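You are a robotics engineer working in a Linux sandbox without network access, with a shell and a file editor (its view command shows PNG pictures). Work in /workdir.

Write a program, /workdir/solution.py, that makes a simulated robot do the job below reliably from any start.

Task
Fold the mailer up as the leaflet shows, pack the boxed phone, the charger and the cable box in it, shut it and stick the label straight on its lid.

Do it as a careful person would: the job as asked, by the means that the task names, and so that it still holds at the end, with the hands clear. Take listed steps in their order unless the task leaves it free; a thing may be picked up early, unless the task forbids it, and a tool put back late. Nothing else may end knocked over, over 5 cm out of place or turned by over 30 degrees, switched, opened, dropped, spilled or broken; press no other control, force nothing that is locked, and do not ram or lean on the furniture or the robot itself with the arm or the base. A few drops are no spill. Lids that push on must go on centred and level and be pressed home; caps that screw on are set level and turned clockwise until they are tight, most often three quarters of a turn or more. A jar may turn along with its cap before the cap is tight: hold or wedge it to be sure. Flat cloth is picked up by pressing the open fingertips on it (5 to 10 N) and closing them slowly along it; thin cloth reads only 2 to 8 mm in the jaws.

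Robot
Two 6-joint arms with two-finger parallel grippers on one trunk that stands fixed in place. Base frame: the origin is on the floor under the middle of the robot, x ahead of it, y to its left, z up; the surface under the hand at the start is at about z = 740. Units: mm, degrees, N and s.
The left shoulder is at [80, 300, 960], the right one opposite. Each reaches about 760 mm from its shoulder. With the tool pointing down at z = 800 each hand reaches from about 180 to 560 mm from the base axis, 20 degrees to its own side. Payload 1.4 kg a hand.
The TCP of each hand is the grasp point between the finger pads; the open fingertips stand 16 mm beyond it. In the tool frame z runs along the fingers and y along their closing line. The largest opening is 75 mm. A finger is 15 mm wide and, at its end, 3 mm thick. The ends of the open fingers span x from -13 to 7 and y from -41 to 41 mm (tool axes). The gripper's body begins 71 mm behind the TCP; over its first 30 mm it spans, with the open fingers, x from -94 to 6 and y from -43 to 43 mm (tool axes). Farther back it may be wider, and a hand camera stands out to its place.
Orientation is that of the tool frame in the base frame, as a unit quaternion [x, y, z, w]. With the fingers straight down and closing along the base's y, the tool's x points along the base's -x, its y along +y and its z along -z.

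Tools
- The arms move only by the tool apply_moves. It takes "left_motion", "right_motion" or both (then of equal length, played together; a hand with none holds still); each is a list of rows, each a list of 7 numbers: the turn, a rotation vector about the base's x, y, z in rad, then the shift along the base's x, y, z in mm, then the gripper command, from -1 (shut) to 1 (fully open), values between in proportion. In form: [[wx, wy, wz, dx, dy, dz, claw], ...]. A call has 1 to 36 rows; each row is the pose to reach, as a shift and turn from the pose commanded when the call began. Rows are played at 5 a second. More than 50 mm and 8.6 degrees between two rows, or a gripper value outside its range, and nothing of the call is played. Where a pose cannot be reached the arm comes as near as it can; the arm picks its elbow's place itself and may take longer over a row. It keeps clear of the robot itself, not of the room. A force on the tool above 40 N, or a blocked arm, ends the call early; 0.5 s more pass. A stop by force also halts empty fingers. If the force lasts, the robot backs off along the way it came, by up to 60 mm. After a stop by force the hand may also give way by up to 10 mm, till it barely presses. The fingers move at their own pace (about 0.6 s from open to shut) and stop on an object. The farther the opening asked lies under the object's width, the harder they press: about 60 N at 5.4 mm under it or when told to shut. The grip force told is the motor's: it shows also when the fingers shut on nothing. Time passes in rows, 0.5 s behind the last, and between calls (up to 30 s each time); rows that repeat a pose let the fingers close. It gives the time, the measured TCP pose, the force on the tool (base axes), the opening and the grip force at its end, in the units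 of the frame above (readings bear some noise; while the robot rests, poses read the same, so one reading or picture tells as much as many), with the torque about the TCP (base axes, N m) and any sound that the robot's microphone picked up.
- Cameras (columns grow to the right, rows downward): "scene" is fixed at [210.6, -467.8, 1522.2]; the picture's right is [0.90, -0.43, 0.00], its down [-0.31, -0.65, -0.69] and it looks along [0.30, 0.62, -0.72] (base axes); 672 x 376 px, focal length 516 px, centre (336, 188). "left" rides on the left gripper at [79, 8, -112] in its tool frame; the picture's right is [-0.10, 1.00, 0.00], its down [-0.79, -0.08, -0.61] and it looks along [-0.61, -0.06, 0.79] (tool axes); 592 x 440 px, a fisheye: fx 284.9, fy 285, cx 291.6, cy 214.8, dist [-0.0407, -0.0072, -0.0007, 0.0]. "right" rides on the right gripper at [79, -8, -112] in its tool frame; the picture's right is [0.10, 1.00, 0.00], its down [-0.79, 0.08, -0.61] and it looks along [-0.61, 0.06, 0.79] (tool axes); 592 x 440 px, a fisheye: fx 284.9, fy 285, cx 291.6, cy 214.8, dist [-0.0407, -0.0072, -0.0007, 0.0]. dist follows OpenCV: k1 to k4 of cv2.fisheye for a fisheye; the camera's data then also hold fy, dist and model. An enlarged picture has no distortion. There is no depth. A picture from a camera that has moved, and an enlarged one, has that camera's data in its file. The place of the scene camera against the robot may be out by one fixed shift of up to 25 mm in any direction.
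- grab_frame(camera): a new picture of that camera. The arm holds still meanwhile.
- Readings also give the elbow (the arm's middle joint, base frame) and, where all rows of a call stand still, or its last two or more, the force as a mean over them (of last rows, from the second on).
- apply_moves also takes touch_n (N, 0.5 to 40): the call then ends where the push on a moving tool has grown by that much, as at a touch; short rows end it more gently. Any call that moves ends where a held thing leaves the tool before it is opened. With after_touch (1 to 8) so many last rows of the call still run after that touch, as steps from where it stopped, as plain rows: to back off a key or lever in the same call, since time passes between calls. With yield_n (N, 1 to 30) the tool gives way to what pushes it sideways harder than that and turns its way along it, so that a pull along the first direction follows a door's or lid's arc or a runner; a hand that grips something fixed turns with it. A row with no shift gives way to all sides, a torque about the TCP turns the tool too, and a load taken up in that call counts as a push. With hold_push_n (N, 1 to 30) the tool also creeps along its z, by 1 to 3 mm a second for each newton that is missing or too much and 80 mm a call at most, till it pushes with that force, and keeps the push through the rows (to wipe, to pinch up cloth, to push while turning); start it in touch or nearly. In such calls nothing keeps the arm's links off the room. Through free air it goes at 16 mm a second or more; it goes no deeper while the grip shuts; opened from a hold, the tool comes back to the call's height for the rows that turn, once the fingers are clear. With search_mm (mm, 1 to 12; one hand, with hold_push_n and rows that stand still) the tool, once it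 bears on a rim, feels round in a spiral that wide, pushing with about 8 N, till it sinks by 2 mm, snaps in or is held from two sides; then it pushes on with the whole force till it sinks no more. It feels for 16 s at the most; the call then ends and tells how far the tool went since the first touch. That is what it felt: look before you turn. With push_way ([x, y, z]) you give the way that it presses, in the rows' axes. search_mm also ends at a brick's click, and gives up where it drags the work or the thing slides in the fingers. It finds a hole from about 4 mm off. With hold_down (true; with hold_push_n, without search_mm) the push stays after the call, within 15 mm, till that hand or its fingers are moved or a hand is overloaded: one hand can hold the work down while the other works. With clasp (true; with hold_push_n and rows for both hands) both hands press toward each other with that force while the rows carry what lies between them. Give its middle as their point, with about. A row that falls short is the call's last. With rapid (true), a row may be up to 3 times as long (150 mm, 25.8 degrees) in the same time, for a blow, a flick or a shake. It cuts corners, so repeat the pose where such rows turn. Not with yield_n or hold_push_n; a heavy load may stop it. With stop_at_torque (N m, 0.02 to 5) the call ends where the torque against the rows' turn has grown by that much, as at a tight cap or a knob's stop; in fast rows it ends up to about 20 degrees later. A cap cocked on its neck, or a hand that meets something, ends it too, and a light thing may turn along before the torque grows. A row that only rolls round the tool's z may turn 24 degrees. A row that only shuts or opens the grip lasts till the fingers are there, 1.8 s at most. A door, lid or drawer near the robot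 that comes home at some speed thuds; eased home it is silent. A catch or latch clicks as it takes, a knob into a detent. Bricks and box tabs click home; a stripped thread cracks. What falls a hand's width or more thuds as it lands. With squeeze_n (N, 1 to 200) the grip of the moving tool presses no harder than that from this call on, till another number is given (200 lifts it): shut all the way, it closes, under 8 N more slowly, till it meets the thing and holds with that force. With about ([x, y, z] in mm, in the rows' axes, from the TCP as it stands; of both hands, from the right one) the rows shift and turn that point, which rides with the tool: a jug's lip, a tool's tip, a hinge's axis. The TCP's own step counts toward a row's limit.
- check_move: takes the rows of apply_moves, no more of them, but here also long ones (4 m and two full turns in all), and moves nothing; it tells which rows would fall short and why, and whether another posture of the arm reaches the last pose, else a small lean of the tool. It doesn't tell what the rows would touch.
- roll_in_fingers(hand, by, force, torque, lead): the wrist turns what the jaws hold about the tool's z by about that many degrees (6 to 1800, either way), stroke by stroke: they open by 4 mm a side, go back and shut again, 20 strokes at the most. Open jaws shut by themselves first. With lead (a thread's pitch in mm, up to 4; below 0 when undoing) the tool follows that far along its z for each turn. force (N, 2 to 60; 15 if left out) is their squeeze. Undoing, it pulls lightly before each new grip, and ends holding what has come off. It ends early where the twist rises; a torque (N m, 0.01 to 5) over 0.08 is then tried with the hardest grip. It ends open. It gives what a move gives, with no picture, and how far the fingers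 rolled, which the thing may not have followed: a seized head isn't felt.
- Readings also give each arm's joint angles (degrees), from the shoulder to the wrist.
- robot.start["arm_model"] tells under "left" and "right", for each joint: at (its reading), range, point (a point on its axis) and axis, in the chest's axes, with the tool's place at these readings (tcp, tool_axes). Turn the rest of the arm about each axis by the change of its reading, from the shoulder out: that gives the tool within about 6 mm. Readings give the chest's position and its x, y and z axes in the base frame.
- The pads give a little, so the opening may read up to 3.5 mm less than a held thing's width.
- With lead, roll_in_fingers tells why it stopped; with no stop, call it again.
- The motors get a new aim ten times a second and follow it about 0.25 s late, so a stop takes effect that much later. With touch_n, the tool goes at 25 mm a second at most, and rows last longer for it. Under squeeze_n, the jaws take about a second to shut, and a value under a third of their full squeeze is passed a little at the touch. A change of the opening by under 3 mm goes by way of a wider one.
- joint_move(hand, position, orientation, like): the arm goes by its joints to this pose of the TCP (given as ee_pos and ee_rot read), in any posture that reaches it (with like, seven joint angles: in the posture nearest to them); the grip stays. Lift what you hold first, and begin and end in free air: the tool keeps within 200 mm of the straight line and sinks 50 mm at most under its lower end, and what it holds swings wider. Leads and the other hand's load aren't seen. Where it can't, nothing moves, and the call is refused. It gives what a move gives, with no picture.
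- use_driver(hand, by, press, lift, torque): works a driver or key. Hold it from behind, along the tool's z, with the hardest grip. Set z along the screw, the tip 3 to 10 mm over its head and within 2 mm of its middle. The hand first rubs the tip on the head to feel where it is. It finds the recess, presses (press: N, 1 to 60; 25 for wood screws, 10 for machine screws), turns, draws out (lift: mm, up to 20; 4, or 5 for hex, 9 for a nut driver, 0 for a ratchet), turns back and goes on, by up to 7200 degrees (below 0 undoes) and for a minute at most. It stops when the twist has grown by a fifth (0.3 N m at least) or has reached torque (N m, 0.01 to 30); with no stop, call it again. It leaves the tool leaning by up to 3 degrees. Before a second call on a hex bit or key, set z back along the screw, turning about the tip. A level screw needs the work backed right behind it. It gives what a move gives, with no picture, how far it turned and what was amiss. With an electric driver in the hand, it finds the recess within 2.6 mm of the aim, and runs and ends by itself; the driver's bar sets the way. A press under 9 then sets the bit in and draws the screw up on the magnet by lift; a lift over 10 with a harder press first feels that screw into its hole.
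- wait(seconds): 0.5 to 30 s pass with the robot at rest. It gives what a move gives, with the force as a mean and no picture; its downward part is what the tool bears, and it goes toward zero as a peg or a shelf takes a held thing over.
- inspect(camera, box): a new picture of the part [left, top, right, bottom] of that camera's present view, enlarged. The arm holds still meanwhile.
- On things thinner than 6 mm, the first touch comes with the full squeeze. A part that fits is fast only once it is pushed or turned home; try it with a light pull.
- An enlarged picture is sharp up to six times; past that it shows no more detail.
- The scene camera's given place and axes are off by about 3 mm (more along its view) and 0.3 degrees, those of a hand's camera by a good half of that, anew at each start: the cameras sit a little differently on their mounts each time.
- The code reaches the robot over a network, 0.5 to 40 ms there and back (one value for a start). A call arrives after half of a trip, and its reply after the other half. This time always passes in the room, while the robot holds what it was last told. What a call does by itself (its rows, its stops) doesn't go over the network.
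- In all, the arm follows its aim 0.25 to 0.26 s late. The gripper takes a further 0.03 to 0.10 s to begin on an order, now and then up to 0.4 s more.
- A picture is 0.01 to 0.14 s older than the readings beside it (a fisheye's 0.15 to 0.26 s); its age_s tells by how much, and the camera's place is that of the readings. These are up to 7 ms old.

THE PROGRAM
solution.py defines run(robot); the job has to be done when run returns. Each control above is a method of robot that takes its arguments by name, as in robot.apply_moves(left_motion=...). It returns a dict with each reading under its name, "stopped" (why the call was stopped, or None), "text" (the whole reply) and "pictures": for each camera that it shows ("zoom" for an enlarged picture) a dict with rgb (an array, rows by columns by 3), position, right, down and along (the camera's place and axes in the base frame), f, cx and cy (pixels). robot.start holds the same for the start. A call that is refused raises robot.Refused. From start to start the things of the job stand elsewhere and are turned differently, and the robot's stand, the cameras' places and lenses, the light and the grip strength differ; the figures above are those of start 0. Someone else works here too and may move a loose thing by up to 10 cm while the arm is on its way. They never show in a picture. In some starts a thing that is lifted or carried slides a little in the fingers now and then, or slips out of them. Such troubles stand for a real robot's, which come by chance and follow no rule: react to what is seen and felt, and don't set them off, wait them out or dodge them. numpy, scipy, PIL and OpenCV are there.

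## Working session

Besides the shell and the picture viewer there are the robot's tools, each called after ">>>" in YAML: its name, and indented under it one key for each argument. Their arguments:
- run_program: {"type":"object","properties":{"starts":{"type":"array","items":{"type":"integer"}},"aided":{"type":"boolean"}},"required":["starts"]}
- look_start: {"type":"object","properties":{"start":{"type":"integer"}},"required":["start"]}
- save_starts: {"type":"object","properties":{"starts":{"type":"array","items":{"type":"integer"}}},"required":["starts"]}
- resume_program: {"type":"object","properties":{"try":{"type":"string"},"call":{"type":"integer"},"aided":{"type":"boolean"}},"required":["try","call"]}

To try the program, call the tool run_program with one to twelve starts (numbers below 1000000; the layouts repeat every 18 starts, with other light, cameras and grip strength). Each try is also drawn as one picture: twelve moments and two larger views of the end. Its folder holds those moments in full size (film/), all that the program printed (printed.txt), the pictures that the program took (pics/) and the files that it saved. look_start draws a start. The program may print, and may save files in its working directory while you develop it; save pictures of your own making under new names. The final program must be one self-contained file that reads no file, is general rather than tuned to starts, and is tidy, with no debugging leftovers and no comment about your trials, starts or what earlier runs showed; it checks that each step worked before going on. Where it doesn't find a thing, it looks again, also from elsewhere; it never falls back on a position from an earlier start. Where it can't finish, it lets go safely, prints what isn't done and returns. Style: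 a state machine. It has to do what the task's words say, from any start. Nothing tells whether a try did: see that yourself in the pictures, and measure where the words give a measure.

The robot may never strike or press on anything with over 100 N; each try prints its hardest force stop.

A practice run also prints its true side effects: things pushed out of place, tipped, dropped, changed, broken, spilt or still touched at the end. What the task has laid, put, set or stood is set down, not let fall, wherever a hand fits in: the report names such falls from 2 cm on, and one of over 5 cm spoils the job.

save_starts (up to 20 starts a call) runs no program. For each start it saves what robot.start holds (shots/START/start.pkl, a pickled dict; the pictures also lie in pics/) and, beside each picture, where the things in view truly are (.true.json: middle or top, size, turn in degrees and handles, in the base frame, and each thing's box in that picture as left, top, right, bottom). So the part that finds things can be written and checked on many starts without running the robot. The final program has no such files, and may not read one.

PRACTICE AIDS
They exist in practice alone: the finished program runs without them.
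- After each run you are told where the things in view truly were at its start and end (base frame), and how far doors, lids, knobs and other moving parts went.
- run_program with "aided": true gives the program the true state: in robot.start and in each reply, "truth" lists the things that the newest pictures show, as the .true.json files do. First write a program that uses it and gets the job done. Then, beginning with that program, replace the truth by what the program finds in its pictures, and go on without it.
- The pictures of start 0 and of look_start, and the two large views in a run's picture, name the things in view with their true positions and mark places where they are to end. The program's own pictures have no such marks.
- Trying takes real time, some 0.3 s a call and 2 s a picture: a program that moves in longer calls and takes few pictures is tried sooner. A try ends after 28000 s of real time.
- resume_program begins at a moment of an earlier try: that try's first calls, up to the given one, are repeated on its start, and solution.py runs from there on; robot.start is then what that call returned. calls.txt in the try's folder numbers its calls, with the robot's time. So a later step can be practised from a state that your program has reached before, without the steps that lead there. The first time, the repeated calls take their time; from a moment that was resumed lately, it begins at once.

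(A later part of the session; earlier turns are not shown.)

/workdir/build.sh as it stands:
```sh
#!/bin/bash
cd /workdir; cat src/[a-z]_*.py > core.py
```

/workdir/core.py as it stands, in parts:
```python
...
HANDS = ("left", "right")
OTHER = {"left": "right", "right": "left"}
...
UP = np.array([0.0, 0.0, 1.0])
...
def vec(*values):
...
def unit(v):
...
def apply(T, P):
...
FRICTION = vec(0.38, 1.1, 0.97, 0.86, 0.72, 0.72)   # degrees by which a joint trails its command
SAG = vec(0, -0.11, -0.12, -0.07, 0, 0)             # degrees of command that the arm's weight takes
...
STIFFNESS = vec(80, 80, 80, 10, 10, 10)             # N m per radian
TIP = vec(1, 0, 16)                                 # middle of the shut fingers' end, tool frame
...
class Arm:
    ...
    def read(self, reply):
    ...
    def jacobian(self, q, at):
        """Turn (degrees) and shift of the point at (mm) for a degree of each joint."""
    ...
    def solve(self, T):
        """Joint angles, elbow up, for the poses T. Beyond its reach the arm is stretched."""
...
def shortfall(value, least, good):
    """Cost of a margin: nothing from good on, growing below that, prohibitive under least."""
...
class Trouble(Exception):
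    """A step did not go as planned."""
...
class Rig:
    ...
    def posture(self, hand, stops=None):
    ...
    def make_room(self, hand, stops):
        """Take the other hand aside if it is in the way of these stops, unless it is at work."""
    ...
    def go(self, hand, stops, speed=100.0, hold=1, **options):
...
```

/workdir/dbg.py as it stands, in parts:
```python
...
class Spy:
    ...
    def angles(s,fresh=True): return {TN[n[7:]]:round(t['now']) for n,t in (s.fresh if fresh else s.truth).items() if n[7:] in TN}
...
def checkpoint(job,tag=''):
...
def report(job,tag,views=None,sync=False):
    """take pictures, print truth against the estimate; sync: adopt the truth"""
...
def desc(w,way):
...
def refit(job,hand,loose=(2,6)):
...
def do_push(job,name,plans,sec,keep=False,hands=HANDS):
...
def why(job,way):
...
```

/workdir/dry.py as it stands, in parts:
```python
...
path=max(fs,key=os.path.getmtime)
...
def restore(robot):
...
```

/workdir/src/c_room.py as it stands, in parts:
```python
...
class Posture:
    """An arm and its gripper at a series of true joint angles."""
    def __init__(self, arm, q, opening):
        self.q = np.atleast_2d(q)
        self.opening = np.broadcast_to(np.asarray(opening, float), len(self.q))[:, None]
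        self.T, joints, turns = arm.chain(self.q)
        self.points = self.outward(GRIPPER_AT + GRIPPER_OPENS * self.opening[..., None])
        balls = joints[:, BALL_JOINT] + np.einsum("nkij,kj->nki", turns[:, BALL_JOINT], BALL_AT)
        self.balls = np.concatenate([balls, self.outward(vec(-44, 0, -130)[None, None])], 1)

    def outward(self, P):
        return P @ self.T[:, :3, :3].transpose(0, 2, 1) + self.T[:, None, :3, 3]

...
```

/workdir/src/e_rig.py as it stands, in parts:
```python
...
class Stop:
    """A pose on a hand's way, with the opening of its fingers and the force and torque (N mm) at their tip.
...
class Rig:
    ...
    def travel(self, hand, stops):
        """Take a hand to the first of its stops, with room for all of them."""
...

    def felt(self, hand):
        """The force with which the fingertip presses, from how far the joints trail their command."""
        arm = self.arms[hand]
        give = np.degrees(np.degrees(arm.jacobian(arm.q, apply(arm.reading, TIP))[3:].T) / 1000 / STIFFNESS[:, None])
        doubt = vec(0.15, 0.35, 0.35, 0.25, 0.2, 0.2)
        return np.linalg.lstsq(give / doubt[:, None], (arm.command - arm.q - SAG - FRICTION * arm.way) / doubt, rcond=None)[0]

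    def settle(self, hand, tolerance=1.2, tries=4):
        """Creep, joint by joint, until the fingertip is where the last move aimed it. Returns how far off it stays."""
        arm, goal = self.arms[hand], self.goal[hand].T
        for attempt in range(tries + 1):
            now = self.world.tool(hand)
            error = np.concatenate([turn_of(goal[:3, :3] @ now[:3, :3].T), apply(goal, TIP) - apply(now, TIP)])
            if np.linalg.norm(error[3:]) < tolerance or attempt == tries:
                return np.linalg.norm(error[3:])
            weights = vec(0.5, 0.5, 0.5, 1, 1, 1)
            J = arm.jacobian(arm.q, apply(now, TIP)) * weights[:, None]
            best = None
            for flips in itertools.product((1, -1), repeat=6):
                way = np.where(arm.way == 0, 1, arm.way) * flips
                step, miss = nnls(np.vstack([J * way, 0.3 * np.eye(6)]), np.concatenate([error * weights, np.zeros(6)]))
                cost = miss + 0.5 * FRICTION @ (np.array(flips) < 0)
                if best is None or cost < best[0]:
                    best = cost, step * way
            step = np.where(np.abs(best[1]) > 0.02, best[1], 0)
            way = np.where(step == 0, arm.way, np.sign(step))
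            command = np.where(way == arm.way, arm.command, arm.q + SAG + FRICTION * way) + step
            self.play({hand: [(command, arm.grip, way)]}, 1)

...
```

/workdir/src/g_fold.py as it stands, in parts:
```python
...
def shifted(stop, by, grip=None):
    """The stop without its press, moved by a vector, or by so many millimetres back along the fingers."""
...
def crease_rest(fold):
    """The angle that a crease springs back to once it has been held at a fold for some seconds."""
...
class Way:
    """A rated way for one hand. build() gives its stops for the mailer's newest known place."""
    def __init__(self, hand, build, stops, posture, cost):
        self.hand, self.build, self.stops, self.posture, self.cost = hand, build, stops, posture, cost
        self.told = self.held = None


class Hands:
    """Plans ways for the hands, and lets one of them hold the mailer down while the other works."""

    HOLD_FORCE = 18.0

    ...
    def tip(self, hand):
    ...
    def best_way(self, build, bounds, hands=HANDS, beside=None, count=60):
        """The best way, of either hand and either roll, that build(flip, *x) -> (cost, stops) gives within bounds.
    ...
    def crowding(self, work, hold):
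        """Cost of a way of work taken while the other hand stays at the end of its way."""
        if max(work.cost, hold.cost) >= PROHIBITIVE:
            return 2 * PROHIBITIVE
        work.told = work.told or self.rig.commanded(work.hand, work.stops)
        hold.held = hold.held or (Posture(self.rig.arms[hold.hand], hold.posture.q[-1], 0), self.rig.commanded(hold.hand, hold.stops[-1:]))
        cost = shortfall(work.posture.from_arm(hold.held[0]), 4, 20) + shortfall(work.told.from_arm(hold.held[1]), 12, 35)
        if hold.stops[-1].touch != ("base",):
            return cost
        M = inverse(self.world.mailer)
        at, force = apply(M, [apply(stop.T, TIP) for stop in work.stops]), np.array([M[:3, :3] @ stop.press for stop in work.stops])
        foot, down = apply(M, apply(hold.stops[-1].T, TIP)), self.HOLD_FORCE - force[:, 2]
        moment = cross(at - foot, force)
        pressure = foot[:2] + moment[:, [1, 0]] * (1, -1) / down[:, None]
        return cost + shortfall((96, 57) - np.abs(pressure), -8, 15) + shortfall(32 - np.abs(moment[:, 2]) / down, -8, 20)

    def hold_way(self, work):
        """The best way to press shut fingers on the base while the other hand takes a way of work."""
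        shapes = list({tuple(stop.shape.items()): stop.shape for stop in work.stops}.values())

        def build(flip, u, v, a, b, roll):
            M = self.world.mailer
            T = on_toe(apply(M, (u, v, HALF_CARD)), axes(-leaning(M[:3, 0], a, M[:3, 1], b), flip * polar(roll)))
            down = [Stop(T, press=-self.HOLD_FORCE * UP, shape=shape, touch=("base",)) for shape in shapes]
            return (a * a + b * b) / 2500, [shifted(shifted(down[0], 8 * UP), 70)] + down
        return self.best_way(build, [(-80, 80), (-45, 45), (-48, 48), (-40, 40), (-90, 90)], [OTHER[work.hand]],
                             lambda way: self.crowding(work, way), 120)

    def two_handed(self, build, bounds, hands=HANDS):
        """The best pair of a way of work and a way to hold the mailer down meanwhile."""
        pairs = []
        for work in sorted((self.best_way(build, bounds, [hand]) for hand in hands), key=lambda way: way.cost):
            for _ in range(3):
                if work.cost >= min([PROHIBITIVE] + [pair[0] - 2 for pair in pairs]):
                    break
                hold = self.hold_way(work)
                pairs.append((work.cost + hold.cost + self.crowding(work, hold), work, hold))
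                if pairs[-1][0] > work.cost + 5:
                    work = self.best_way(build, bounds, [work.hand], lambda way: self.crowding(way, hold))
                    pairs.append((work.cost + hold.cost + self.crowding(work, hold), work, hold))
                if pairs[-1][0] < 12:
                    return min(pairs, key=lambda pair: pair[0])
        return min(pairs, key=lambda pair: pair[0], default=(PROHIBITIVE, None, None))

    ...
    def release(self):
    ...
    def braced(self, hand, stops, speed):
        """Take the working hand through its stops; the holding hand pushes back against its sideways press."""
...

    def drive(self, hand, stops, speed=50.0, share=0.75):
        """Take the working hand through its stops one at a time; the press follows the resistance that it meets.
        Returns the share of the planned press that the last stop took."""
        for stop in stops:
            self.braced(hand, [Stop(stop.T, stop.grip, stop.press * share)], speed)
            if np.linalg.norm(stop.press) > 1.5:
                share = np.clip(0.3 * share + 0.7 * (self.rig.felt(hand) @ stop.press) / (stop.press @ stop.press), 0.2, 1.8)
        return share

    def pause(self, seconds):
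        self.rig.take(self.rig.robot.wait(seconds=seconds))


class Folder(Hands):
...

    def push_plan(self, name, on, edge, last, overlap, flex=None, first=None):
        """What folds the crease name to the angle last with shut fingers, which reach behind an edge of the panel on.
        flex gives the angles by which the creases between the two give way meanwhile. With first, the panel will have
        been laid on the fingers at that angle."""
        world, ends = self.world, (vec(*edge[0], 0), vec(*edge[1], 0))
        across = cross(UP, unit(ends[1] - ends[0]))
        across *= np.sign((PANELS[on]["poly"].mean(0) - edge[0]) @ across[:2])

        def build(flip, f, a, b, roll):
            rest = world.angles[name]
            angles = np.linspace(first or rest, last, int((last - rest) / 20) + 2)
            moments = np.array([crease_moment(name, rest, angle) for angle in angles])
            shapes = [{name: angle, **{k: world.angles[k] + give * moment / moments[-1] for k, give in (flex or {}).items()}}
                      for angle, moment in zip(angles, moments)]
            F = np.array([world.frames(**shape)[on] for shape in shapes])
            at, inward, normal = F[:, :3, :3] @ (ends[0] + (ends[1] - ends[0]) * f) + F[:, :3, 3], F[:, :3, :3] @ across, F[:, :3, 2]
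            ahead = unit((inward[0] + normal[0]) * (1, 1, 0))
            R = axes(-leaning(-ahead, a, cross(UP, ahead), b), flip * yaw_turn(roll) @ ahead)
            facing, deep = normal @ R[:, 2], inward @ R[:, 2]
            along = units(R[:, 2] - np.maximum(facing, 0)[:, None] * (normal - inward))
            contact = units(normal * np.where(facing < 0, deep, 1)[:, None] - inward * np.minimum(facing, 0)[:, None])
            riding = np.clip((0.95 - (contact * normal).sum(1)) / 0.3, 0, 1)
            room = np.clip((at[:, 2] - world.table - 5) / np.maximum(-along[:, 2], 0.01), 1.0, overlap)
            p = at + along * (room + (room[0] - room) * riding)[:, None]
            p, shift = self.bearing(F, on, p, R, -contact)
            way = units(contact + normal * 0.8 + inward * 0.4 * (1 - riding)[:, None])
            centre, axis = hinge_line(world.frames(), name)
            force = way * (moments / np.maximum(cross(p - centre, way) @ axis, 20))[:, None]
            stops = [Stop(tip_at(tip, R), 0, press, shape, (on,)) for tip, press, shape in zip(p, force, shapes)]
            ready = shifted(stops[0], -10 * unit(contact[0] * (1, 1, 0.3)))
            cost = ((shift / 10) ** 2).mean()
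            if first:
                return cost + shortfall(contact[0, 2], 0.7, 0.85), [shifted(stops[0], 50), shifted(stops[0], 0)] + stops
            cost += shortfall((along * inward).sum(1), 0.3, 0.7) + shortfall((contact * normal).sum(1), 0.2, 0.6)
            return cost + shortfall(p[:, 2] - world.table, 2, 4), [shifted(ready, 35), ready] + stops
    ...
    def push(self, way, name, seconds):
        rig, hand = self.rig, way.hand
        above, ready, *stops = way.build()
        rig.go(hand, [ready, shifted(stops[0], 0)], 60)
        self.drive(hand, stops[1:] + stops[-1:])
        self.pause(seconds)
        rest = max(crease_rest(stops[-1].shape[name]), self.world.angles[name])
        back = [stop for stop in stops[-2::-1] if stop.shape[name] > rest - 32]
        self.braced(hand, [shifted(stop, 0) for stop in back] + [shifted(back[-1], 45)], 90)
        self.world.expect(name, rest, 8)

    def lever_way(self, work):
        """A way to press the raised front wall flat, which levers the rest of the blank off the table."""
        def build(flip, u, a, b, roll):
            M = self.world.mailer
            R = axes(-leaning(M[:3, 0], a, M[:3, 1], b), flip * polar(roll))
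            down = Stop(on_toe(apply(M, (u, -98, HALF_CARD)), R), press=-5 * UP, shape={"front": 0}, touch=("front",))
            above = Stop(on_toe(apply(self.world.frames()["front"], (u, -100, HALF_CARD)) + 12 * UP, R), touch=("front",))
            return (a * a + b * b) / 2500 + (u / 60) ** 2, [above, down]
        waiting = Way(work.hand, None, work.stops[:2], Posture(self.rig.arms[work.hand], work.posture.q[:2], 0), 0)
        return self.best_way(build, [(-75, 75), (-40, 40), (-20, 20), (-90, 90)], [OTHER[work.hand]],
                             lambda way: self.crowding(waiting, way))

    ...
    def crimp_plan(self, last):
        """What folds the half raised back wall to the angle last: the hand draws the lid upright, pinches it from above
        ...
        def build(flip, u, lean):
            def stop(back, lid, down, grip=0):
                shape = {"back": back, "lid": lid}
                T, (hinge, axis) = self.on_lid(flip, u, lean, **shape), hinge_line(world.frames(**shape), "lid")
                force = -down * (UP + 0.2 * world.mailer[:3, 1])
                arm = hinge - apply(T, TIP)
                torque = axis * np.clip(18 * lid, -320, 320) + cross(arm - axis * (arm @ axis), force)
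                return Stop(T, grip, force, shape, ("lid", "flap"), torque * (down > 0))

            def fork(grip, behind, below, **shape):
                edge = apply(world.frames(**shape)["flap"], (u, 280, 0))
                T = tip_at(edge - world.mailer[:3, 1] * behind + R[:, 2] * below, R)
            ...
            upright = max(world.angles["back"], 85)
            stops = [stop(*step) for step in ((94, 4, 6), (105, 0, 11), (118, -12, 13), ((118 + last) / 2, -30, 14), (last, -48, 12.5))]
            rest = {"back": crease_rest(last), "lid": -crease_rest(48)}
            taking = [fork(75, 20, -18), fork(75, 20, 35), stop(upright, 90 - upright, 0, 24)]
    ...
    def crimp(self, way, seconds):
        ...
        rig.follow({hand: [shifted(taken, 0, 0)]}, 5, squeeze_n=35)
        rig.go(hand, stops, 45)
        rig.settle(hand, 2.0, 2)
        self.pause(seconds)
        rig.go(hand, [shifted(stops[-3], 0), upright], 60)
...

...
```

```bash
cd /workdir; cat runs/052_start10/printed.txt | cut -c1-220 | head -30; ./lg.sh 052 79 135 'front|back|lid|be|fe' | cut -c1-170
```

```text
front 13.0 left 5.7 tip[ 32. -128. 2.] az-167 tilt31 x[-0.9 -0. -0.5] -> tip[ 33. -24. 25.] az-167 tilt31 x[-0.9 -0. -0.5] 
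  hold  tip[71. 12. 3.] az-24 tilt42 x[-0.3 -0.9 -0.1]
front #98 true: front=80 back=77 lid=-17 [370, -4, 741, -93, 0] L[ 11.7 -85.   76.8] R[72.6  3.4 15.7]
== CK walls call 99 t=240 cpu=8
back earR 4.5 right 4.4 tip[156. 84. 13.] az-52 tilt47 x[ 0.5 -0.5 -0.7] -> tip[63. 36. 23.] az-52 tilt47 x[ 0.5 -0.5 -0.7] 
  hold  tip[-25. -14. 2.] az-127 tilt7 x[ 0.8 -0.6 -0. ]
back earR #118 true: front=80 beR=91 back=70 [370, -4, 741, -93, 0] L[-22.9 -13.2  16.5] R[145.9   9.   53.8]
front earR 1.9 right 1.7 tip[148. -90. 19.] az23 tilt49 x[ 0.7 -0.2 -0.7] -> tip[ 59. -33. 24.] az23 tilt49 x[ 0.7 -0.2 -0.7] 
  hold  tip[-8. -2. 2.] az-152 tilt15 x[ 0.3 -1. -0. ]
front earR #137 true: back=70 front=74 feR=88 beR=91 [370, -4, 741, -93, 0] L[-10.6   5.4  15. ] R[156.5 -20.9  60.3]
  mailer moved [-93.3 364.9  -6.7]
back earL 0.8 left 0.6 tip[-148. 85. 13.] az-154 tilt42 x[-0.5 -0.6 -0.6] -> tip[-61. 38. 27.] az-154 tilt42 x[-0.5 -0.6 -0.6] 
  hold  tip[34. -3. 3.] az-43 tilt16 x[-0.1 -1. -0.2]
back earL #157 true: feR=88 front=74 beR=91 beL=95 back=65 [370, -4, 741, -93, 0] L[-148.2   23.7   63.3] R[32.7 -1.  16.3]
front earL 1.2 left 1.0 tip[-148. -86. 22.] az156 tilt41 x[-0.7 0.2 -0.7] -> tip[-60. -37. 32.] az156 tilt41 x[-0.7 0.2 -0.7] 
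  hold  tip[ 14. -19. 2.] az-3 tilt19 x[ 0.2 -1. -0.1]
front earL #176 true: front=71 feR=88 feL=93 back=65 beR=91 beL=95 [370, -4, 741, -93, 0] L[-152.8  -28.1   70.3] R[ 11.3 -13.3  17.5]
  mailer moved [-94.4 362.3  -8.8]
== CK ears call 177 t=398 cpu=23
outerL 0.2 left 0.2 tip[-229. -4. -2.] az179 tilt14 x[-0. -1. 0.] -> tip[-97. -5. 106.] az179 tilt14 x[-0. -1. 0.] 
  hold  tip[58. 28. 2.] az-16 tilt5 x[ 0.8 0.6 -0. ]
outerL #197 true: beR=91 feR=88 back=65 front=71 lid=-18 [370, -4, 741, -93, 0] L[-220.5   -2.4   90.5] R[58.6 22.2 13.7]
roll L 0.2 left 0.0 tip[-196. 5. 71.] az-90 tilt15 x[-0. -1. -0.3] -> tip[-93. -17. 81.] az-90 tilt15 x[-0. -1. -0.3] 
  hold  tip[48. 18. 3.] az-41 tilt19 x[ 0.1 -1. -0.3]
rollL #219 true: beR=91 feL=93 back=60 feR=88 beL=91 front=71 [370, -4, 741, -93, 0] L[-92.7 -15.4  83.3] R[48.2 16.4 17.6]
outerR 5.7 right 5.7 tip[229. -8. -2.] az-56 tilt17 x[ 0.1 -1. -0.3] -> tip[ 97. -5. 107.] az-56 tilt17 x[ 0.1 -1. -0.3] 
  hold  tip[-24. -37. 2.] az-174 tilt2 x[ 0.5 -0.9 0. ]
outerR #242 true: front=71 feL=93 beL=91 back=60 feR=88 beR=91 [370, -4, 741, -93, 0] L[-24.1 -34.6  16.6] R[218.4 -16.1  92.6]
  mailer moved [-93.3 372.   -9.6]
roll R 0.2 right 0.0 tip[195. 5. 72.] az-90 tilt15 x[ 0. -1. -0.3] -> tip[ 93. -16. 81.] az-90 tilt15 x[ 0. -1. -0.3] 
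fit [-94.1 367.7  -5.8 738.9] front=15 back=77 lid=-17 | true front=14 back=77 lid=-17
86 push L[32 -118 3] e[0 0 1] felt[0 0 -1] front=14 back=77 lid=-17 370  -3 -93  0
87 braced L[34 -105 25] e[2 5 5] felt[1 6 0] front=36 back=77 lid=-17 370  -4 -93  0
88 braced L[34 -98 33] e[0 -1 2 ] felt[1 6 -1] front=46 back=77 lid=-17 370  -4 -93  0
89 braced L[34 -76 47] e[-1 4 8] felt[3 8 -7] front=72 back=77 lid=-17 370  -4 -93  0
90 braced L[34 -43 47] e[0 18 5] felt[1 5 -2] front=108 back=77 lid=-17 370  -4 -93  0
91 braced L[33 -34 43] e[0 12 3] felt[0 3 -3] front=121 back=77 lid=-17 370  -4 -93  0
92 braced L[32 -33 33] e[-1 1 -1] felt[0 3 -3] front=131 back=77 lid=-17 370  -4 -93  0
93 braced L[36 -39 24] e[3 -15 -1] felt[0 3 -5] front=134 feR=-7 back=77 lid=-17 370  -4 -93  0
94 braced L[36 -39 24] e[3 -14 -2] felt[-1 4 -6] front=134 feR=-7 back=77 lid=-17 370  -4 -93  0
96 braced L[14 -83 78] e[1 2 0] felt[0 0 0] front=80 back=77 lid=-17 370  -4 -93  0
fit [-92.7 369.4  -5.7 738.7] front=80 back=77 lid=-17 | true front=80 back=77
105 push R[148 78 16] e[0 -1 3] felt[-2 2 -3] front=80 back=77 370  -4 -93  0
106 braced R[146 60 17] e[1 -2 0] felt[-3 1 -4] beR=14 front=80 back=79 370  -4 -93  0
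107 braced R[141 45 19] e[4 -3 -1] felt[-3 2 -3] beR=29 front=80 back=83 370  -4 -93  0
108 braced R[128 32 21] e[1 -4 -2] felt[-2 2 -2] beR=50 front=80 back=82 370  -4 -93  0
109 braced R[112 26 26] e[-1 -3 0] felt[-2 1 -2] beR=73 front=80 back=81 370  -4 -93  0
110 braced R[95 29 33] e[-4 4 5 ] felt[-2 1 -1] beR=99 front=80 back=74 370  -4 -93  0
111 braced R[82 32 34] e[-4 8 7] felt[-1 0 0] beR=120 front=80 back=72 370  -4 -93  0
112 braced R[72 37 32 ] e[-2 8 6] felt[-1 0 0] beR=139 front=80 back=72 370  -4 -93  0
113 braced R[63 43 28] e[0 6 4] felt[-1 0 -1] beR=154 front=80 back=71 lid=-17 370  -4 -93  0
114 braced R[63 43 27] e[0 6 4] felt[-1 0 0] beR=154 front=80 back=71 lid=-17 370  -4 -93  0
116 braced R[145 10 54] e[-1 0 1] felt[0 0 0] front=80 beR=91 back=70 370  -4 -93  0
fit [-93.3 364.9  -6.7 738.7] front=80 back=70 lid=-17 flap=2 beR=91 | true back=70 front=80 beR=91
124 push R[143 -83 20] e[0 -2 1] felt[0 1 0] back=70 front=80 beR=91 370  -4 -93  0
125 braced R[139 -57 22] e[-2 9 1] felt[-1 1 1] feR=18 front=87 back=70 beR=91 370  -4 -93  0
126 braced R[133 -45 26] e[-2 7 2] felt[-1 0 1] feR=35 front=87 back=70 beR=91 370  -4 -93  0
127 braced R[127 -37 29] e[0 1 1] felt[-1 0 0] feR=48 front=86 back=70 beR=91 370  -4 -93  0
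128 braced R[114 -29 32] e[0 -1 1] felt[-1 0 0] feR=70 front=85 back=70 beR=91 370  -4 -93  0
129 braced R[98 -25 32] e[-1 -1 1] felt[0 0 1] feR=96 front=83 back=70 beR=91 370  -4 -93  0
130 braced R[85 -26 32] e[1 -2 1] felt[-1 0 0] feR=116 front=83 beR=91 back=70 370  -4 -93  0
131 braced R[72 -32 29] e[1 -4 1] felt[-1 0 0] feR=135 back=70 front=80 beR=91 370  -4 -93  0
132 braced R[60 -36 24] e[2 -4 0] felt[0 0 0] feR=148 back=70 front=78 beR=91 370  -4 -93  0
133 braced R[60 -36 24] e[1 -3 0] felt[0 0 0] feR=148 back=70 front=77 beR=91 370  -4 -93  0
135 braced R[156 -22 59] e[-2 3 1] felt[1 0 1] back=70 front=74 feR=88 beR=91 370  -4 -93  0
```

```bash
cd /workdir; cp src/g_fold.py old/g_fold_060.py
python - <<'P'
import re
p='src/g_fold.py'; s=open(p).read()
old=s[s.index("    def drive(self, hand, stops"):s.index("    def pause(self")]
new='''    def drive(self, hand, stops, speed=50.0):
        """Take the working hand through its stops one at a time, adding to the planned press what the fingertip's lag
        calls for, till it has reached the last one."""
        extra = np.zeros(3)
        for k, stop in enumerate(stops + 4 * stops[-1:]):
            self.braced(hand, [Stop(stop.T, stop.grip, 0.75 * stop.press + extra)], speed)
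            lag = apply(stop.T, TIP) - self.tip(hand)
            if k >= len(stops) - 1 and lag @ unit(stop.press) < 3:
                return
            extra = extra + 0.65 * self.rig.force_for(hand, lag)
            extra *= min(1, 15 / np.linalg.norm(extra))

'''
s=s.replace(old,new)
s=s.replace("self.drive(hand, stops[1:] + stops[-1:])","self.drive(hand, stops[1:])")
s=s.replace("((94, 4, 6), (105, 0, 11), (118, -12, 13), ((118 + last) / 2, -30, 14), (last, -48, 12.5))","((94, 4, 6), (105, 0, 11), (118, -12, 13), (138, -28, 13), (last, -37, 14))")
s=s.replace('"lid": -crease_rest(48)}','"lid": -crease_rest(38)}')
open(p,'w').write(s)
p='src/e_rig.py'; s=open(p).read()
old=s[s.index("    def felt(self, hand):"):s.index("    def settle(self")]
new='''    def give(self, hand):
        """How far the joints give, in degrees, under a newton at the fingertip; how far the tip goes for a degree."""
        arm = self.arms[hand]
        J = arm.jacobian(arm.q, apply(arm.reading, TIP))[3:]
        return np.degrees(np.degrees(J.T) / 1000 / STIFFNESS[:, None]), J

    def felt(self, hand):
        """The force with which the fingertip presses, from how far the joints trail their command."""
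        arm, doubt = self.arms[hand], vec(0.15, 0.35, 0.35, 0.25, 0.2, 0.2)
        trail = arm.command - arm.q - SAG - FRICTION * arm.way
        return np.linalg.lstsq(self.give(hand)[0] / doubt[:, None], trail / doubt, rcond=None)[0]

    def force_for(self, hand, shift):
        """The force that moves the fingertip so far."""
        give, J = self.give(hand)
        return np.linalg.solve(J @ give + 0.3 * np.eye(3), shift)

'''
s=s.replace(old,new); open(p,'w').write(s)
P
./build.sh
cat > solution.py <<'P'
import sys; sys.path.insert(0,'/workdir')
from dbg import *
def run(robot):
    job,resumed=restore(robot); rig=job.rig; w=rig.world; f=job.folder; robot=rig.robot
    c,way,hold=f.two_handed(*f.crimp_plan(162)); print(c,desc(w,way),'\n',desc(w,hold)); why(job,way); why(job,hold)
    f.hold(hold); rig.travel(way.hand,way.stops); refit(job,way.hand); f.crimp(way,8); f.release()
    report(job,'crimp',sync=True)
    do_push(job,'front',[('front',((45,-116.3),(20,-116.3)),160,15)],8,hands=['left'])
    report(job,'front',sync=True); checkpoint(job,'walls')
    if min(w.angles['front'],w.angles['back'])<75: return
    for s,e,h in ((1,'R','right'),(-1,'L','left')):
      for wall,t in (('back',1),('front',-1)):
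        n=wall+' ear'+e
        do_push(job,n,[(n,((146.3*s,72*t),(146.3*s,90*t)),138,16)],6,hands=[h])
        report(job,n,sync=True)
    checkpoint(job,'ears')
P
python dry.py 050_start10 79
```

```text
308.19608582950985 right 1.5 tip[-10. 128. 171.] az-0 tilt30 x[ 0.9 -0. -0.5] -> tip[ 17. 65. 235.] az-0 tilt30 x[ 0.9 -0. -0.5] 
 left 106.7 tip[ 37. -45. 3.] az-79 tilt34 x[-1. -0. 0.1] -> tip[ 37. -45. 3.] az-79 tilt34 x[-1. -0. 0.1]
    right 1.5 tip[-10. 128. 171.] az-0 tilt30 x[ 0.9 -0. -0.5] -> tip[ 17. 65. 235.] az-0 tilt30 x[ 0.9 -0. -0.5]
    margin [14. 24. 41. 54. 63. 61. 51. 32. 42. 34. 24.] worst q [ 28.  47.  39.  74.  64. -55.] table 114.0 {}
    card wingR:94 wingL:71 wingR:61 wingR:60 wingR:60 wingR:60 wingR:60 wingR:60 wingR:60 wingL:74 wingR:98
    left 106.7 tip[ 37. -45. 3.] az-79 tilt34 x[-1. -0. 0.1] -> tip[ 37. -45. 3.] az-79 tilt34 x[-1. -0. 0.1]
    margin [41. 41. 41. 41. 41. 41. 41. 41. 41. 41.] worst q [ 73.  42.  92.  41. 124. -18.] table 16.0 {'crossbar': 13}
    card front:55 front:7 front:7 front:7 front:7 front:7 front:7 flap:-3 front:7 front:7
   dry: arms -67 ['<module>', 'run', 'crimp', 'go', 'follow']
   dry: arms -56 ['<module>', 'run', 'crimp', 'go', 'follow']
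crimp
front 14.5 left 7.5 tip[ 39. -133. 1.] az-169 tilt44 x[-0.6 -0.4 -0.7] -> tip[ 38. -15. 20.] az-169 tilt44 x[-0.6 -0.4 -0.7] 
  hold  tip[76. 21. 6.] az-7 tilt48 x[ 0.7 0.2 -0.7]
front
back earR 1.9 right 1.7 tip[146. 75. 23.] az-39 tilt52 x[ 0.4 -0.4 -0.8] -> tip[65. 23. 17.] az-39 tilt52 x[ 0.4 -0.4 -0.8] 
  hold  tip[-47. -14. 4.] az-165 tilt21 x[-0.9 -0.2 -0.4]
back earRTraceback (most recent call last):
  File "/workdir/dry.py", line 27, in <module>
    import runpy; runpy.run_path('solution.py')['run'](None); print('dry ok',time.process_time())
                  ~~~~~~~~~~~~~~~~~~~~~~~~~~~~~~~~~~~~^^^^^^
  File "solution.py", line 14, in run
    do_push(job,n,[(n,((146.3*s,72*t),(146.3*s,90*t)),138,16)],6,hands=[h])
    ~~~~~~~^^^^^^^^^^^^^^^^^^^^^^^^^^^^^^^^^^^^^^^^^^^^^^^^^^^^^^^^^^^^^^^^
  File "/workdir/dbg.py", line 140, in do_push
    print(name,round(c,1),desc(w,work),'\n  hold',desc(w,hold).split('->')[1])
                          ~~~~^^^^^^^^
  File "/workdir/dbg.py", line 129, in desc
    for T in way.posture.T[[1,-1]]:
             ^^^^^^^^^^^
AttributeError: 'NoneType' object has no attribute 'posture'
```

```bash
cd /workdir; python - <<'P'
p='src/g_fold.py'; s=open(p).read()
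s=s.replace('''        self.told = self.held = None

''','''        self.told = self.held = None

    def beginning(self, count):
        """The same way with no more than its first stops to be kept clear."""
        return Way(self.hand, self.build, self.stops[:count], self.posture.beginning(count), self.cost)

''',1)
s=s.replace('''    def two_handed(self, build, bounds, hands=HANDS):
        """The best pair of a way of work and a way to hold the mailer down meanwhile."""
        pairs = []
        for work in sorted((self.best_way(build, bounds, [hand]) for hand in hands), key=lambda way: way.cost):''','''    def two_handed(self, build, bounds, hands=HANDS, held=None):
        """The best pair of a way of work and a way to hold the mailer down meanwhile, or for its first held stops."""
        pairs = []
        for work in sorted((self.best_way(build, bounds, [hand]).beginning(held) for hand in hands), key=lambda way: way.cost):''')
s=s.replace("lambda way: self.crowding(way, hold))\n","lambda way: self.crowding(way.beginning(held), hold)).beginning(held)\n")
s=s.replace("        waiting = Way(work.hand, None, work.stops[:2], Posture(self.rig.arms[work.hand], work.posture.q[:2], 0), 0)\n","        waiting = work.beginning(2)\n")
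s=s.replace('''        rig.go(hand, stops, 45)
        rig.settle(hand, 2.0, 2)
''','''        rig.go(hand, stops[:2], 45)
        self.release()
        rig.make_room(hand, stops)
        rig.go(hand, stops[2:], 45)
        rig.settle(hand, 2.0, 2)
''')
open(p,'w').write(s)
p='src/c_room.py'; s=open(p).read()
s=s.replace('''        self.q = np.atleast_2d(q)
''','''        self.arm, self.q = arm, np.atleast_2d(q)
''')
s=s.replace('''    def outward(self, P):''','''    def beginning(self, count):
        return Posture(self.arm, self.q[:count], self.opening[:count, 0]) if count else self

    def outward(self, P):''')
open(p,'w').write(s)
p='dbg.py'; s=open(p).read()
s=s.replace("    print(name,round(c,1),desc(w,work),'\\n  hold'","    if c>=100:\n        for p in plans:\n            for h in hands: why(job,f.best_way(*f.push_plan(name,*p),[h]))\n        raise Trouble('no way')\n    print(name,round(c,1),desc(w,work),'\\n  hold'")
open(p,'w').write(s)
P
./build.sh; sed -i 's/f.crimp_plan(162))/f.crimp_plan(162),held=5)/' solution.py; python dry.py 050_start10 79 2>&1 | cut -c1-220
```

```text
1.934586437185414 right 1.5 tip[ -7. 128. 171.] az-0 tilt30 x[ 0.9 -0. -0.5] -> tip[ 10. 15. 158.] az-24 tilt33 x[ 0.9 0.1 -0.5] 
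 left 0.4 tip[-74. -8. 2.] az-123 tilt31 x[-0.8 0.6 0. ] -> tip[-74. -8. 2.] az-123 tilt31 x[-0.8 0.6 0. ]
    right 1.5 tip[ -7. 128. 171.] az-0 tilt30 x[ 0.9 -0. -0.5] -> tip[ 10. 15. 158.] az-24 tilt33 x[ 0.9 0.1 -0.5]
    margin [14. 24. 40. 53. 63.] worst q [ 28.  47.  39.  74.  64. -55.] table 172.0 {}
    card wingR:92 wingL:73 wingR:59 wingR:58 wingR:58
    left 0.4 tip[-74. -8. 2.] az-123 tilt31 x[-0.8 0.6 0. ] -> tip[-74. -8. 2.] az-123 tilt31 x[-0.8 0.6 0. ]
    margin [29. 35. 35. 35. 35.] worst q [ 48.   8. 146.  -3.  97. -79.] table 18.0 {}
    card front:67 outerL:14 outerL:14 outerL:14 outerL:14
   dry: arms -10 ['run', 'crimp', 'release', 'go', 'follow']
crimp
    left 6.1 tip[ 25. -130. 3.] az-162 tilt18 x[-0.9 -0.1 -0.3] -> tip[ 26. -17. 18.] az-162 tilt18 x[-0.9 -0.1 -0.3]
    margin [54. 56. 57. 59. 62. 65. 63. 61. 61. 61. 62.] worst q [ 61.  25. 121.  18.  87. -19.] table 21.0 {'crossbar': 17}
    card front earR:64 front earR:46 front earR:45 front earR:45 front earR:44 front earR:44 base:41 base:40 base:35 base:27 base:15
Traceback (most recent call last):
  File "/workdir/dry.py", line 27, in <module>
    import runpy; runpy.run_path('solution.py')['run'](None); print('dry ok',time.process_time())
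                  ~~~~~~~~~~~~~~~~~~~~~~~~~~~~~~~~~~~~^^^^^^
  File "solution.py", line 8, in run
    do_push(job,'front',[('front',((45,-116.3),(20,-116.3)),160,15)],8,hands=['left'])
    ~~~~~~~^^^^^^^^^^^^^^^^^^^^^^^^^^^^^^^^^^^^^^^^^^^^^^^^^^^^^^^^^^^^^^^^^^^^^^^^^^^
  File "/workdir/dbg.py", line 143, in do_push
    raise Trouble('no way')
core.Trouble: no way
```

```bash
cd /workdir; python - <<'P'
p='src/g_fold.py'; s=open(p).read()
s=s.replace('''shape=shape, touch=("base",)) for shape in shapes]''','''shape=shape, touch=under) for shape in shapes]''')
s=s.replace('''        def build(flip, u, v, a, b, roll):
            M = self.world.mailer
''','''        under = ("base",) + tuple(name for name in ("outerL", "outerR") if self.world.angles[name] < 6 and name not in shapes[-1])
        span = [(108 if name in under else 80) * s for name, s in (("outerL", -1), ("outerR", 1))]

        def build(flip, u, v, a, b, roll):
            M = self.world.mailer
''')
s=s.replace("return (a * a + b * b) / 2500, [shifted(shifted(down[0], 8 * UP), 70)] + down","return (a * a + b * b) / 2500 + 3 * (82 < abs(u) < 97), [shifted(shifted(down[0], 8 * UP), 70)] + down")
s=s.replace("[(-80, 80), (-45, 45), (-48, 48), (-40, 40), (-90, 90)], [OTHER[work.hand]],","[span, (-45, 45), (-48, 48), (-40, 40), (-90, 90)], [OTHER[work.hand]],")
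s=s.replace('''if hold.stops[-1].touch != ("base",):''','''if "base" not in hold.stops[-1].touch:''')
s=s.replace("shortfall((96, 57) - np.abs(pressure), -8, 15)","shortfall((125, 57) - np.abs(pressure), -8, 15)")
s=s.replace("for shape in shapes}.values())\n\n        under","for shape in shapes}.values())\n        under").replace("for stop in work.stops}.values())\n\n        under","for stop in work.stops}.values())\n        under")
open(p,'w').write(s)
P
./build.sh; sed -i "s/((45,-116.3),(20,-116.3))/((75,-116.3),(45,-116.3))/" solution.py; python dry.py 050_start10 79 2>&1 | cut -c1-220 | tail -n +9
```

```text
crimp
front 13.4 left 6.8 tip[ 53. -131. 2.] az-168 tilt37 x[-0.7 -0.3 -0.6] -> tip[ 53. -15. 19.] az-168 tilt37 x[-0.7 -0.3 -0.6] 
  hold  tip[104. -1. 4.] az-12 tilt30 x[-0.6 -0.7 0.3]
front
back earR 1.7 right 1.4 tip[151. 75. 23.] az-52 tilt53 x[ 0.2 -0.6 -0.8] -> tip[66. 24. 19.] az-52 tilt53 x[ 0.2 -0.6 -0.8] 
  hold  tip[-46. -4. 3.] az-168 tilt20 x[-0.9 0.4 -0.3]
back earR
    right 108.0 tip[139. -75. 22.] az17 tilt49 x[ 0.6 0.1 -0.8] -> tip[ 61. -19. 14.] az17 tilt49 x[ 0.6 0.1 -0.8]
    margin [22. 26. 26. 26. 26. 26. 26. 26. 26. 27.] worst q [  8.  18. 136.  30.  41. -96.] table 18.0 {}
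    card innerR:39 outerR:20 outerR:16 outerR:15 outerR:15 outerR:15 back earR:13 back earR:5 back earR:-2 wingR:-2
Traceback (most recent call last):
  File "/workdir/dry.py", line 27, in <module>
    import runpy; runpy.run_path('solution.py')['run'](None); print('dry ok',time.process_time())
                  ~~~~~~~~~~~~~~~~~~~~~~~~~~~~~~~~~~~~^^^^^^
  File "solution.py", line 14, in run
    do_push(job,n,[(n,((146.3*s,72*t),(146.3*s,90*t)),138,16)],6,hands=[h])
    ~~~~~~~^^^^^^^^^^^^^^^^^^^^^^^^^^^^^^^^^^^^^^^^^^^^^^^^^^^^^^^^^^^^^^^^
  File "/workdir/dbg.py", line 143, in do_push
    raise Trouble('no way')
core.Trouble: no way
```

```bash
cd /workdir; python - <<'P'
p='src/g_fold.py'; s=open(p).read()
s=s.replace("def push_plan(self, name, on, edge, last, overlap, flex=None, first=None):","def push_plan(self, name, on, edge, last, overlap, flex=None, first=None, brush=()):")
s=s.replace("press, shape, (on,)) for tip","press, shape, (on, *brush)) for tip")
s=s.replace('''been laid on the fingers at that angle."""''','''been laid on the fingers at that angle. They may brush against the panels brush."""''')
open(p,'w').write(s)
P
./build.sh; sed -i "s/138,16)\]/138,16,None,None,('back ear'+e,) if t<0 else ())]/" solution.py; python dry.py 050_start10 79 2>&1 | cut -c1-220 | tail -n +12
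```

```text
front
back earR 1.7 right 1.4 tip[151. 75. 23.] az-52 tilt53 x[ 0.2 -0.6 -0.8] -> tip[66. 24. 19.] az-52 tilt53 x[ 0.2 -0.6 -0.8] 
  hold  tip[-46. -4. 3.] az-168 tilt20 x[-0.9 0.4 -0.3]
back earR
front earR 7.2 right 6.7 tip[140. -76. 20.] az21 tilt50 x[ 0.6 0.2 -0.8] -> tip[ 61. -21. 13.] az21 tilt50 x[ 0.6 0.2 -0.8] 
  hold  tip[-14. -9. 4.] az-119 tilt27 x[ 0.1 -0.9 -0.4]
front earR
back earL 1.7 left 1.4 tip[-151. 79. 20.] az-131 tilt55 x[ 0.3 -0.8 -0.5] -> tip[-65. 26. 16.] az-131 tilt55 x[ 0.3 -0.8 -0.5] 
  hold  tip[ 27. -10. 4.] az-93 tilt22 x[-0.1 -0.9 -0.4]
back earL
    left 109.3 tip[-141. -76. 20.] az159 tilt42 x[-0.7 0.1 -0.7] -> tip[-61. -19. 14.] az159 tilt42 x[-0.7 0.1 -0.7]
    margin [25. 30. 31. 30. 31. 32. 34. 34. 34. 34.] worst q [ 11.  25. 123.  44.  50. -93.] table 25.0 {'phone': 19}
    card innerL:42 outerL:20 outerL:15 outerL:14 outerL:14 outerL:14 wingL:13 wingL:6 wingL:3 wingL:-5
Traceback (most recent call last):
  File "/workdir/dry.py", line 27, in <module>
    import runpy; runpy.run_path('solution.py')['run'](None); print('dry ok',time.process_time())
                  ~~~~~~~~~~~~~~~~~~~~~~~~~~~~~~~~~~~~^^^^^^
  File "solution.py", line 14, in run
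    do_push(job,n,[(n,((146.3*s,72*t),(146.3*s,90*t)),138,16,None,None,('back ear'+e,) if t<0 else ())],6,hands=[h])
    ~~~~~~~^^^^^^^^^^^^^^^^^^^^^^^^^^^^^^^^^^^^^^^^^^^^^^^^^^^^^^^^^^^^^^^^^^^^^^^^^^^^^^^^^^^^^^^^^^^^^^^^^^^^^^^^^
  File "/workdir/dbg.py", line 143, in do_push
    raise Trouble('no way')
core.Trouble: no way
```

```bash
cd /workdir; python - <<'P'
p='src/g_fold.py'; s=open(p).read()
s=s.replace("first=None, brush=()):","first=None):").replace("(on, *brush))","(on,))").replace(" They may brush against the panels brush.","")
open(p,'w').write(s)
p='solution.py'; s=open(p).read()
i=s.index("        do_push(job,n,"); j=s.index("\n",i)
s=s[:i]+"        do_push(job,n,[(n,((146.3*s,72),(146.3*s,90)),138,16) if t>0 else (n,((128*s,-108),(138*s,-108)),138,22)],6,hands=[h])"+s[j:]
open(p,'w').write(s)
P
./build.sh;  python dry.py 050_start10 79 2>&1 | cut -c1-220 | tail -n +12
```

```text
front
back earR 1.7 right 1.4 tip[151. 75. 23.] az-52 tilt53 x[ 0.2 -0.6 -0.8] -> tip[66. 24. 19.] az-52 tilt53 x[ 0.2 -0.6 -0.8] 
  hold  tip[-46. -4. 3.] az-168 tilt20 x[-0.9 0.4 -0.3]
back earR
front earR 1.7 right 0.6 tip[126. -73. 29.] az-52 tilt17 x[-0.9 -0.4 0.1] -> tip[ 68. -18. 28.] az-52 tilt17 x[-0.9 -0.4 0.1] 
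  hold  tip[-63. 11. 4.] az-154 tilt27 x[-0.9 -0.2 -0.4]
front earR
back earL 2.1 left 1.7 tip[-150. 79. 23.] az-133 tilt55 x[ 0.5 -0.8 -0.3] -> tip[-64. 26. 18.] az-133 tilt55 x[ 0.5 -0.8 -0.3] 
  hold  tip[33. -4. 4.] az-87 tilt26 x[-0.1 -0.9 -0.4]
back earL
front earL 1.4 left 0.3 tip[-118. -69. 33.] az-168 tilt43 x[-0.7 -0. -0.7] -> tip[-61. -17. 29.] az-168 tilt43 x[-0.7 -0. -0.7] 
  hold  tip[17. 29. 5.] az-77 tilt41 x[-0.3 -0.8 -0.6]
front earL
dry ok 17.832494766
```

>>> resume_program:
  try: "050_start10"
  call: 79
  aided: true

```text
start 10: the program crashed; ended at 208 s after 12 calls; force stops 0; side effects: wm box lid is still touched; wm box flap is still touched; picture: runs/061_start10/film.png
truly, at the start (base frame, mm): mailer middle [359.0, -2.0, 741.0], turned -91.0 degrees; boxed phone middle [293.0, 288.0, 750.0], turned -84.0 degrees; mailer inside top [363.0, -2.0, 743.0], turned -91.0 degrees; charger middle [450.0, 286.0, 753.0], turned 91.0 degrees; cable box middle [505.0, 185.0, 749.0], turned 11.0 degrees; label middle [465.0, -295.0, 815.0], turned -103.0 degrees; mailer right outer wall middle [357.0, -128.0, 741.0], turned to -0.0 degrees (shut 90.0, open 0.0); mailer left inner wall middle [363.0, 190.0, 741.0], turned to 0.0 degrees (shut 90.0, open 0.0); mailer right front ear middle [272.0, -118.0, 741.0], turned to -0.0 degrees (shut 90.0, open 0.0); mailer right wall top middle [357.0, -160.0, 741.0], turned to 0.0 degrees (shut 90.0, open 0.0); mailer left wall top middle [362.0, 157.0, 741.0], turned to 0.0 degrees (shut 90.0, open 0.0); mailer front wall middle [273.0, 0.0, 741.0], turned to 0.0 degrees (shut 90.0, open 0.0); mailer right inner wall middle [356.0, -193.0, 741.0], turned to 0.0 degrees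 (shut 90.0, open 0.0); mailer left outer wall middle [362.0, 124.0, 741.0], turned to -0.0 degrees (shut 90.0, open 0.0); mailer left front ear middle [276.0, 118.0, 741.0], turned to -0.0 degrees (shut 90.0, open 0.0); mailer right back ear middle [443.0, -121.0, 741.0], turned to 0.0 degrees (shut 90.0, open 0.0)
truly, at the end (base frame, mm): mailer middle [362.0, -22.0, 741.0], turned -89.0 degrees; boxed phone middle [293.0, 288.0, 750.0], turned -84.0 degrees; mailer inside top [366.0, -22.0, 743.0], turned -89.0 degrees; charger middle [450.0, 286.0, 753.0], turned 91.0 degrees; cable box middle [505.0, 185.0, 749.0], turned 11.0 degrees; label middle [465.0, -295.0, 815.0], turned -103.0 degrees; mailer tuck flap middle [255.0, -25.0, 827.0], turned to -58.2 degrees (shut 90.0, open 0.0); mailer lid middle [318.0, -23.0, 789.0], turned to 22.8 degrees (shut 90.0, open 0.0); mailer front wall middle [276.0, -24.0, 749.0], turned to 14.4 degrees (shut 90.0, open 0.0); mailer right lid wing middle [319.0, -130.0, 790.0], turned to -1.1 degrees (shut 90.0, open 0.0); mailer right front ear middle [280.0, -143.0, 748.0], turned to -0.0 degrees (shut 90.0, open 0.0); mailer left lid wing middle [315.0, 83.0, 790.0], turned to -1.2 degrees (shut 90.0, open 0.0); mailer back wall middle [396.0, -22.0, 759.0], turned to 143.9 degrees (shut 90.0, open 0.0); mailer left front ear middle [275.0, 94.0, 749.0], turned to 0.1 degrees (shut 90.0, open 0.0); mailer right outer wall middle [365.0, -148.0, 742.0], turned to 0.2 degrees (shut 90.0, open 0.0); mailer right back ear middle [403.0, -139.0, 764.0], turned to -15.3 degrees (shut 90.0, open 0.0)
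truly, parts that move: mailer right outer wall turns from 90 (shut) to 0 (open) degrees: -0 at the start, -0 to 0.2 on the way, 0.2 at the end; mailer left inner wall turns from 90 (shut) to 0 (open) degrees: 0 at the start, 0 to 0 on the way, 0 at the end; mailer right front ear turns from 90 (shut) to 0 (open) degrees: -0 at the start, -0 to -0 on the way, -0 at the end; mailer right wall top turns from 90 (shut) to 0 (open) degrees: 0 at the start, 0 to 0 on the way, 0 at the end; mailer left wall top turns from 90 (shut) to 0 (open) degrees: 0 at the start, 0 to 0.1 on the way, 0.1 at the end; mailer front wall turns from 90 (shut) to 0 (open) degrees: 0 at the start, 0 to 14.4 on the way, 14.4 at the end; mailer right inner wall turns from 90 (shut) to 0 (open) degrees: 0 at the start, 0 to 0 on the way, 0 at the end; mailer left outer wall turns from 90 (shut) to 0 (open) degrees: -0 at the start, -0 to 1.2 on the way, 0 at the end
1.5751366366356827 right 1.5 tip[ -7. 128. 171.] az-0 tilt30 x[ 0.9 -0. -0.5] -> tip[ 10. 15. 158.] az-24 tilt33 x[ 0.9 0.1 -0.5] 
 left 0.1 tip[-108. -33. 2.] az-122 tilt13 x[ 0.8 -0.6 -0. ] -> tip[-108. -33. 2.] az-122 tilt13 x[ 0.8 -0.6 -0. ]
    right 1.5 tip[ -7. 128. 171.] az-0 tilt30 x[ 0.9 -0. -0.5] -> tip[ 10. 15. 158.] az-24 tilt33 x[ 0.9 0.1 -0.5]
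    margin [14. 24. 40. 53. 63.] worst q [ 28.  47.  39.  74.  64. -55.] table 172.0 {}
    card wingR:92 wingL:73 wingR:59 wingR:58 wingR:58
    left 0.1 tip[-108. -33. 2.] az-122 tilt13 x[ 0.8 -0.6 -0. ] -> tip[-108. -33. 2.] az-122 tilt13 x[ 0.8 -0.6 -0. ]
    margin [38. 37. 37. 37. 37.] worst q [ 26.  27. 130.  11.  89.  81.] table 22.0 {}
    card front earL:75 front earL:20 front earL:20 wingL:15 wingL:10
TEXT 91 ["right hand out of reach, approached as far as the arm can: row 12 (row 12: the arm would meet the robot's body; short by 7.0 mm and 2.0 degrees)"]
Traceback (most recent call last):
  File "solution.py", line 6, in run
    f.hold(hold); rig.travel(way.hand,way.stops); refit(job,way.hand); f.crimp(way,8); f.release()
                                                                       ~~~~~~~^^^^^^^
  File "/workdir/core.py", line 1466, in crimp
    rig.go(hand, stops[2:], 45)
    ~~~~~~^^^^^^^^^^^^^^^^^^^^^
  File "/workdir/core.py", line 1005, in go
    self.follow({hand: self.densify(hand, stops, speed)}, hold, **options)
    ~~~~~~~~~~~^^^^^^^^^^^^^^^^^^^^^^^^^^^^^^^^^^^^^^^^^^^^^^^^^^^^^^^^^^^
  File "/workdir/core.py", line 1011, in follow
    self.play(plans, hold, **options)
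    ~~~~~~~~~^^^^^^^^^^^^^^^^^^^^^^^^
  File "/workdir/core.py", line 1067, in play
    self.send(rows[first:first + 36], options)
    ~~~~~~~~~^^^^^^^^^^^^^^^^^^^^^^^^^^^^^^^^^
  File "/workdir/dbg.py", line 118, in send
    try: real(rows,options)
         ~~~~^^^^^^^^^^^^^^
  File "/workdir/core.py", line 1092, in send
    raise Trouble(f"the move was stopped: {reply['stopped'] or 'out of reach'}")
core.Trouble: the move was stopped: out of reach
```

```bash
cd /workdir; ./lg.sh 061 79 110 'back|lid|be|flap' | cut -c1-170
```

```text
81 hold L[-110 -35 16] e[-2 -2 -2] felt[0 0 1] lid=-17 back=78 370  -4 -93  0
fit [-93.3 368.6  -9.9 738.8] front=14 back=77 lid=-17 | true front=14 lid=-17 back=78
86 crimp R[12 61 160] e[1 -1 -3 ] felt[0 0 1] o24/0 lid=-15 370  -4 -93  0
87 crimp R[10 59 164] e[-1 -4 0] felt[0 1 0] o2/35 flap=3 lid=-7 370  -4 -93  1
88 crimp R[12 -12 141] e[2 -27 -17 ] felt[2 -2 -8] o3/36 flap=-4 lid=-33 beL=-2 370  -4 -93  0
91 crimp R[34 -108 60] e[0 0 0] felt[0 0 0] o10/36 flap=-58 lid=23 back=144 beR=-15 362  -22 -89  0
```

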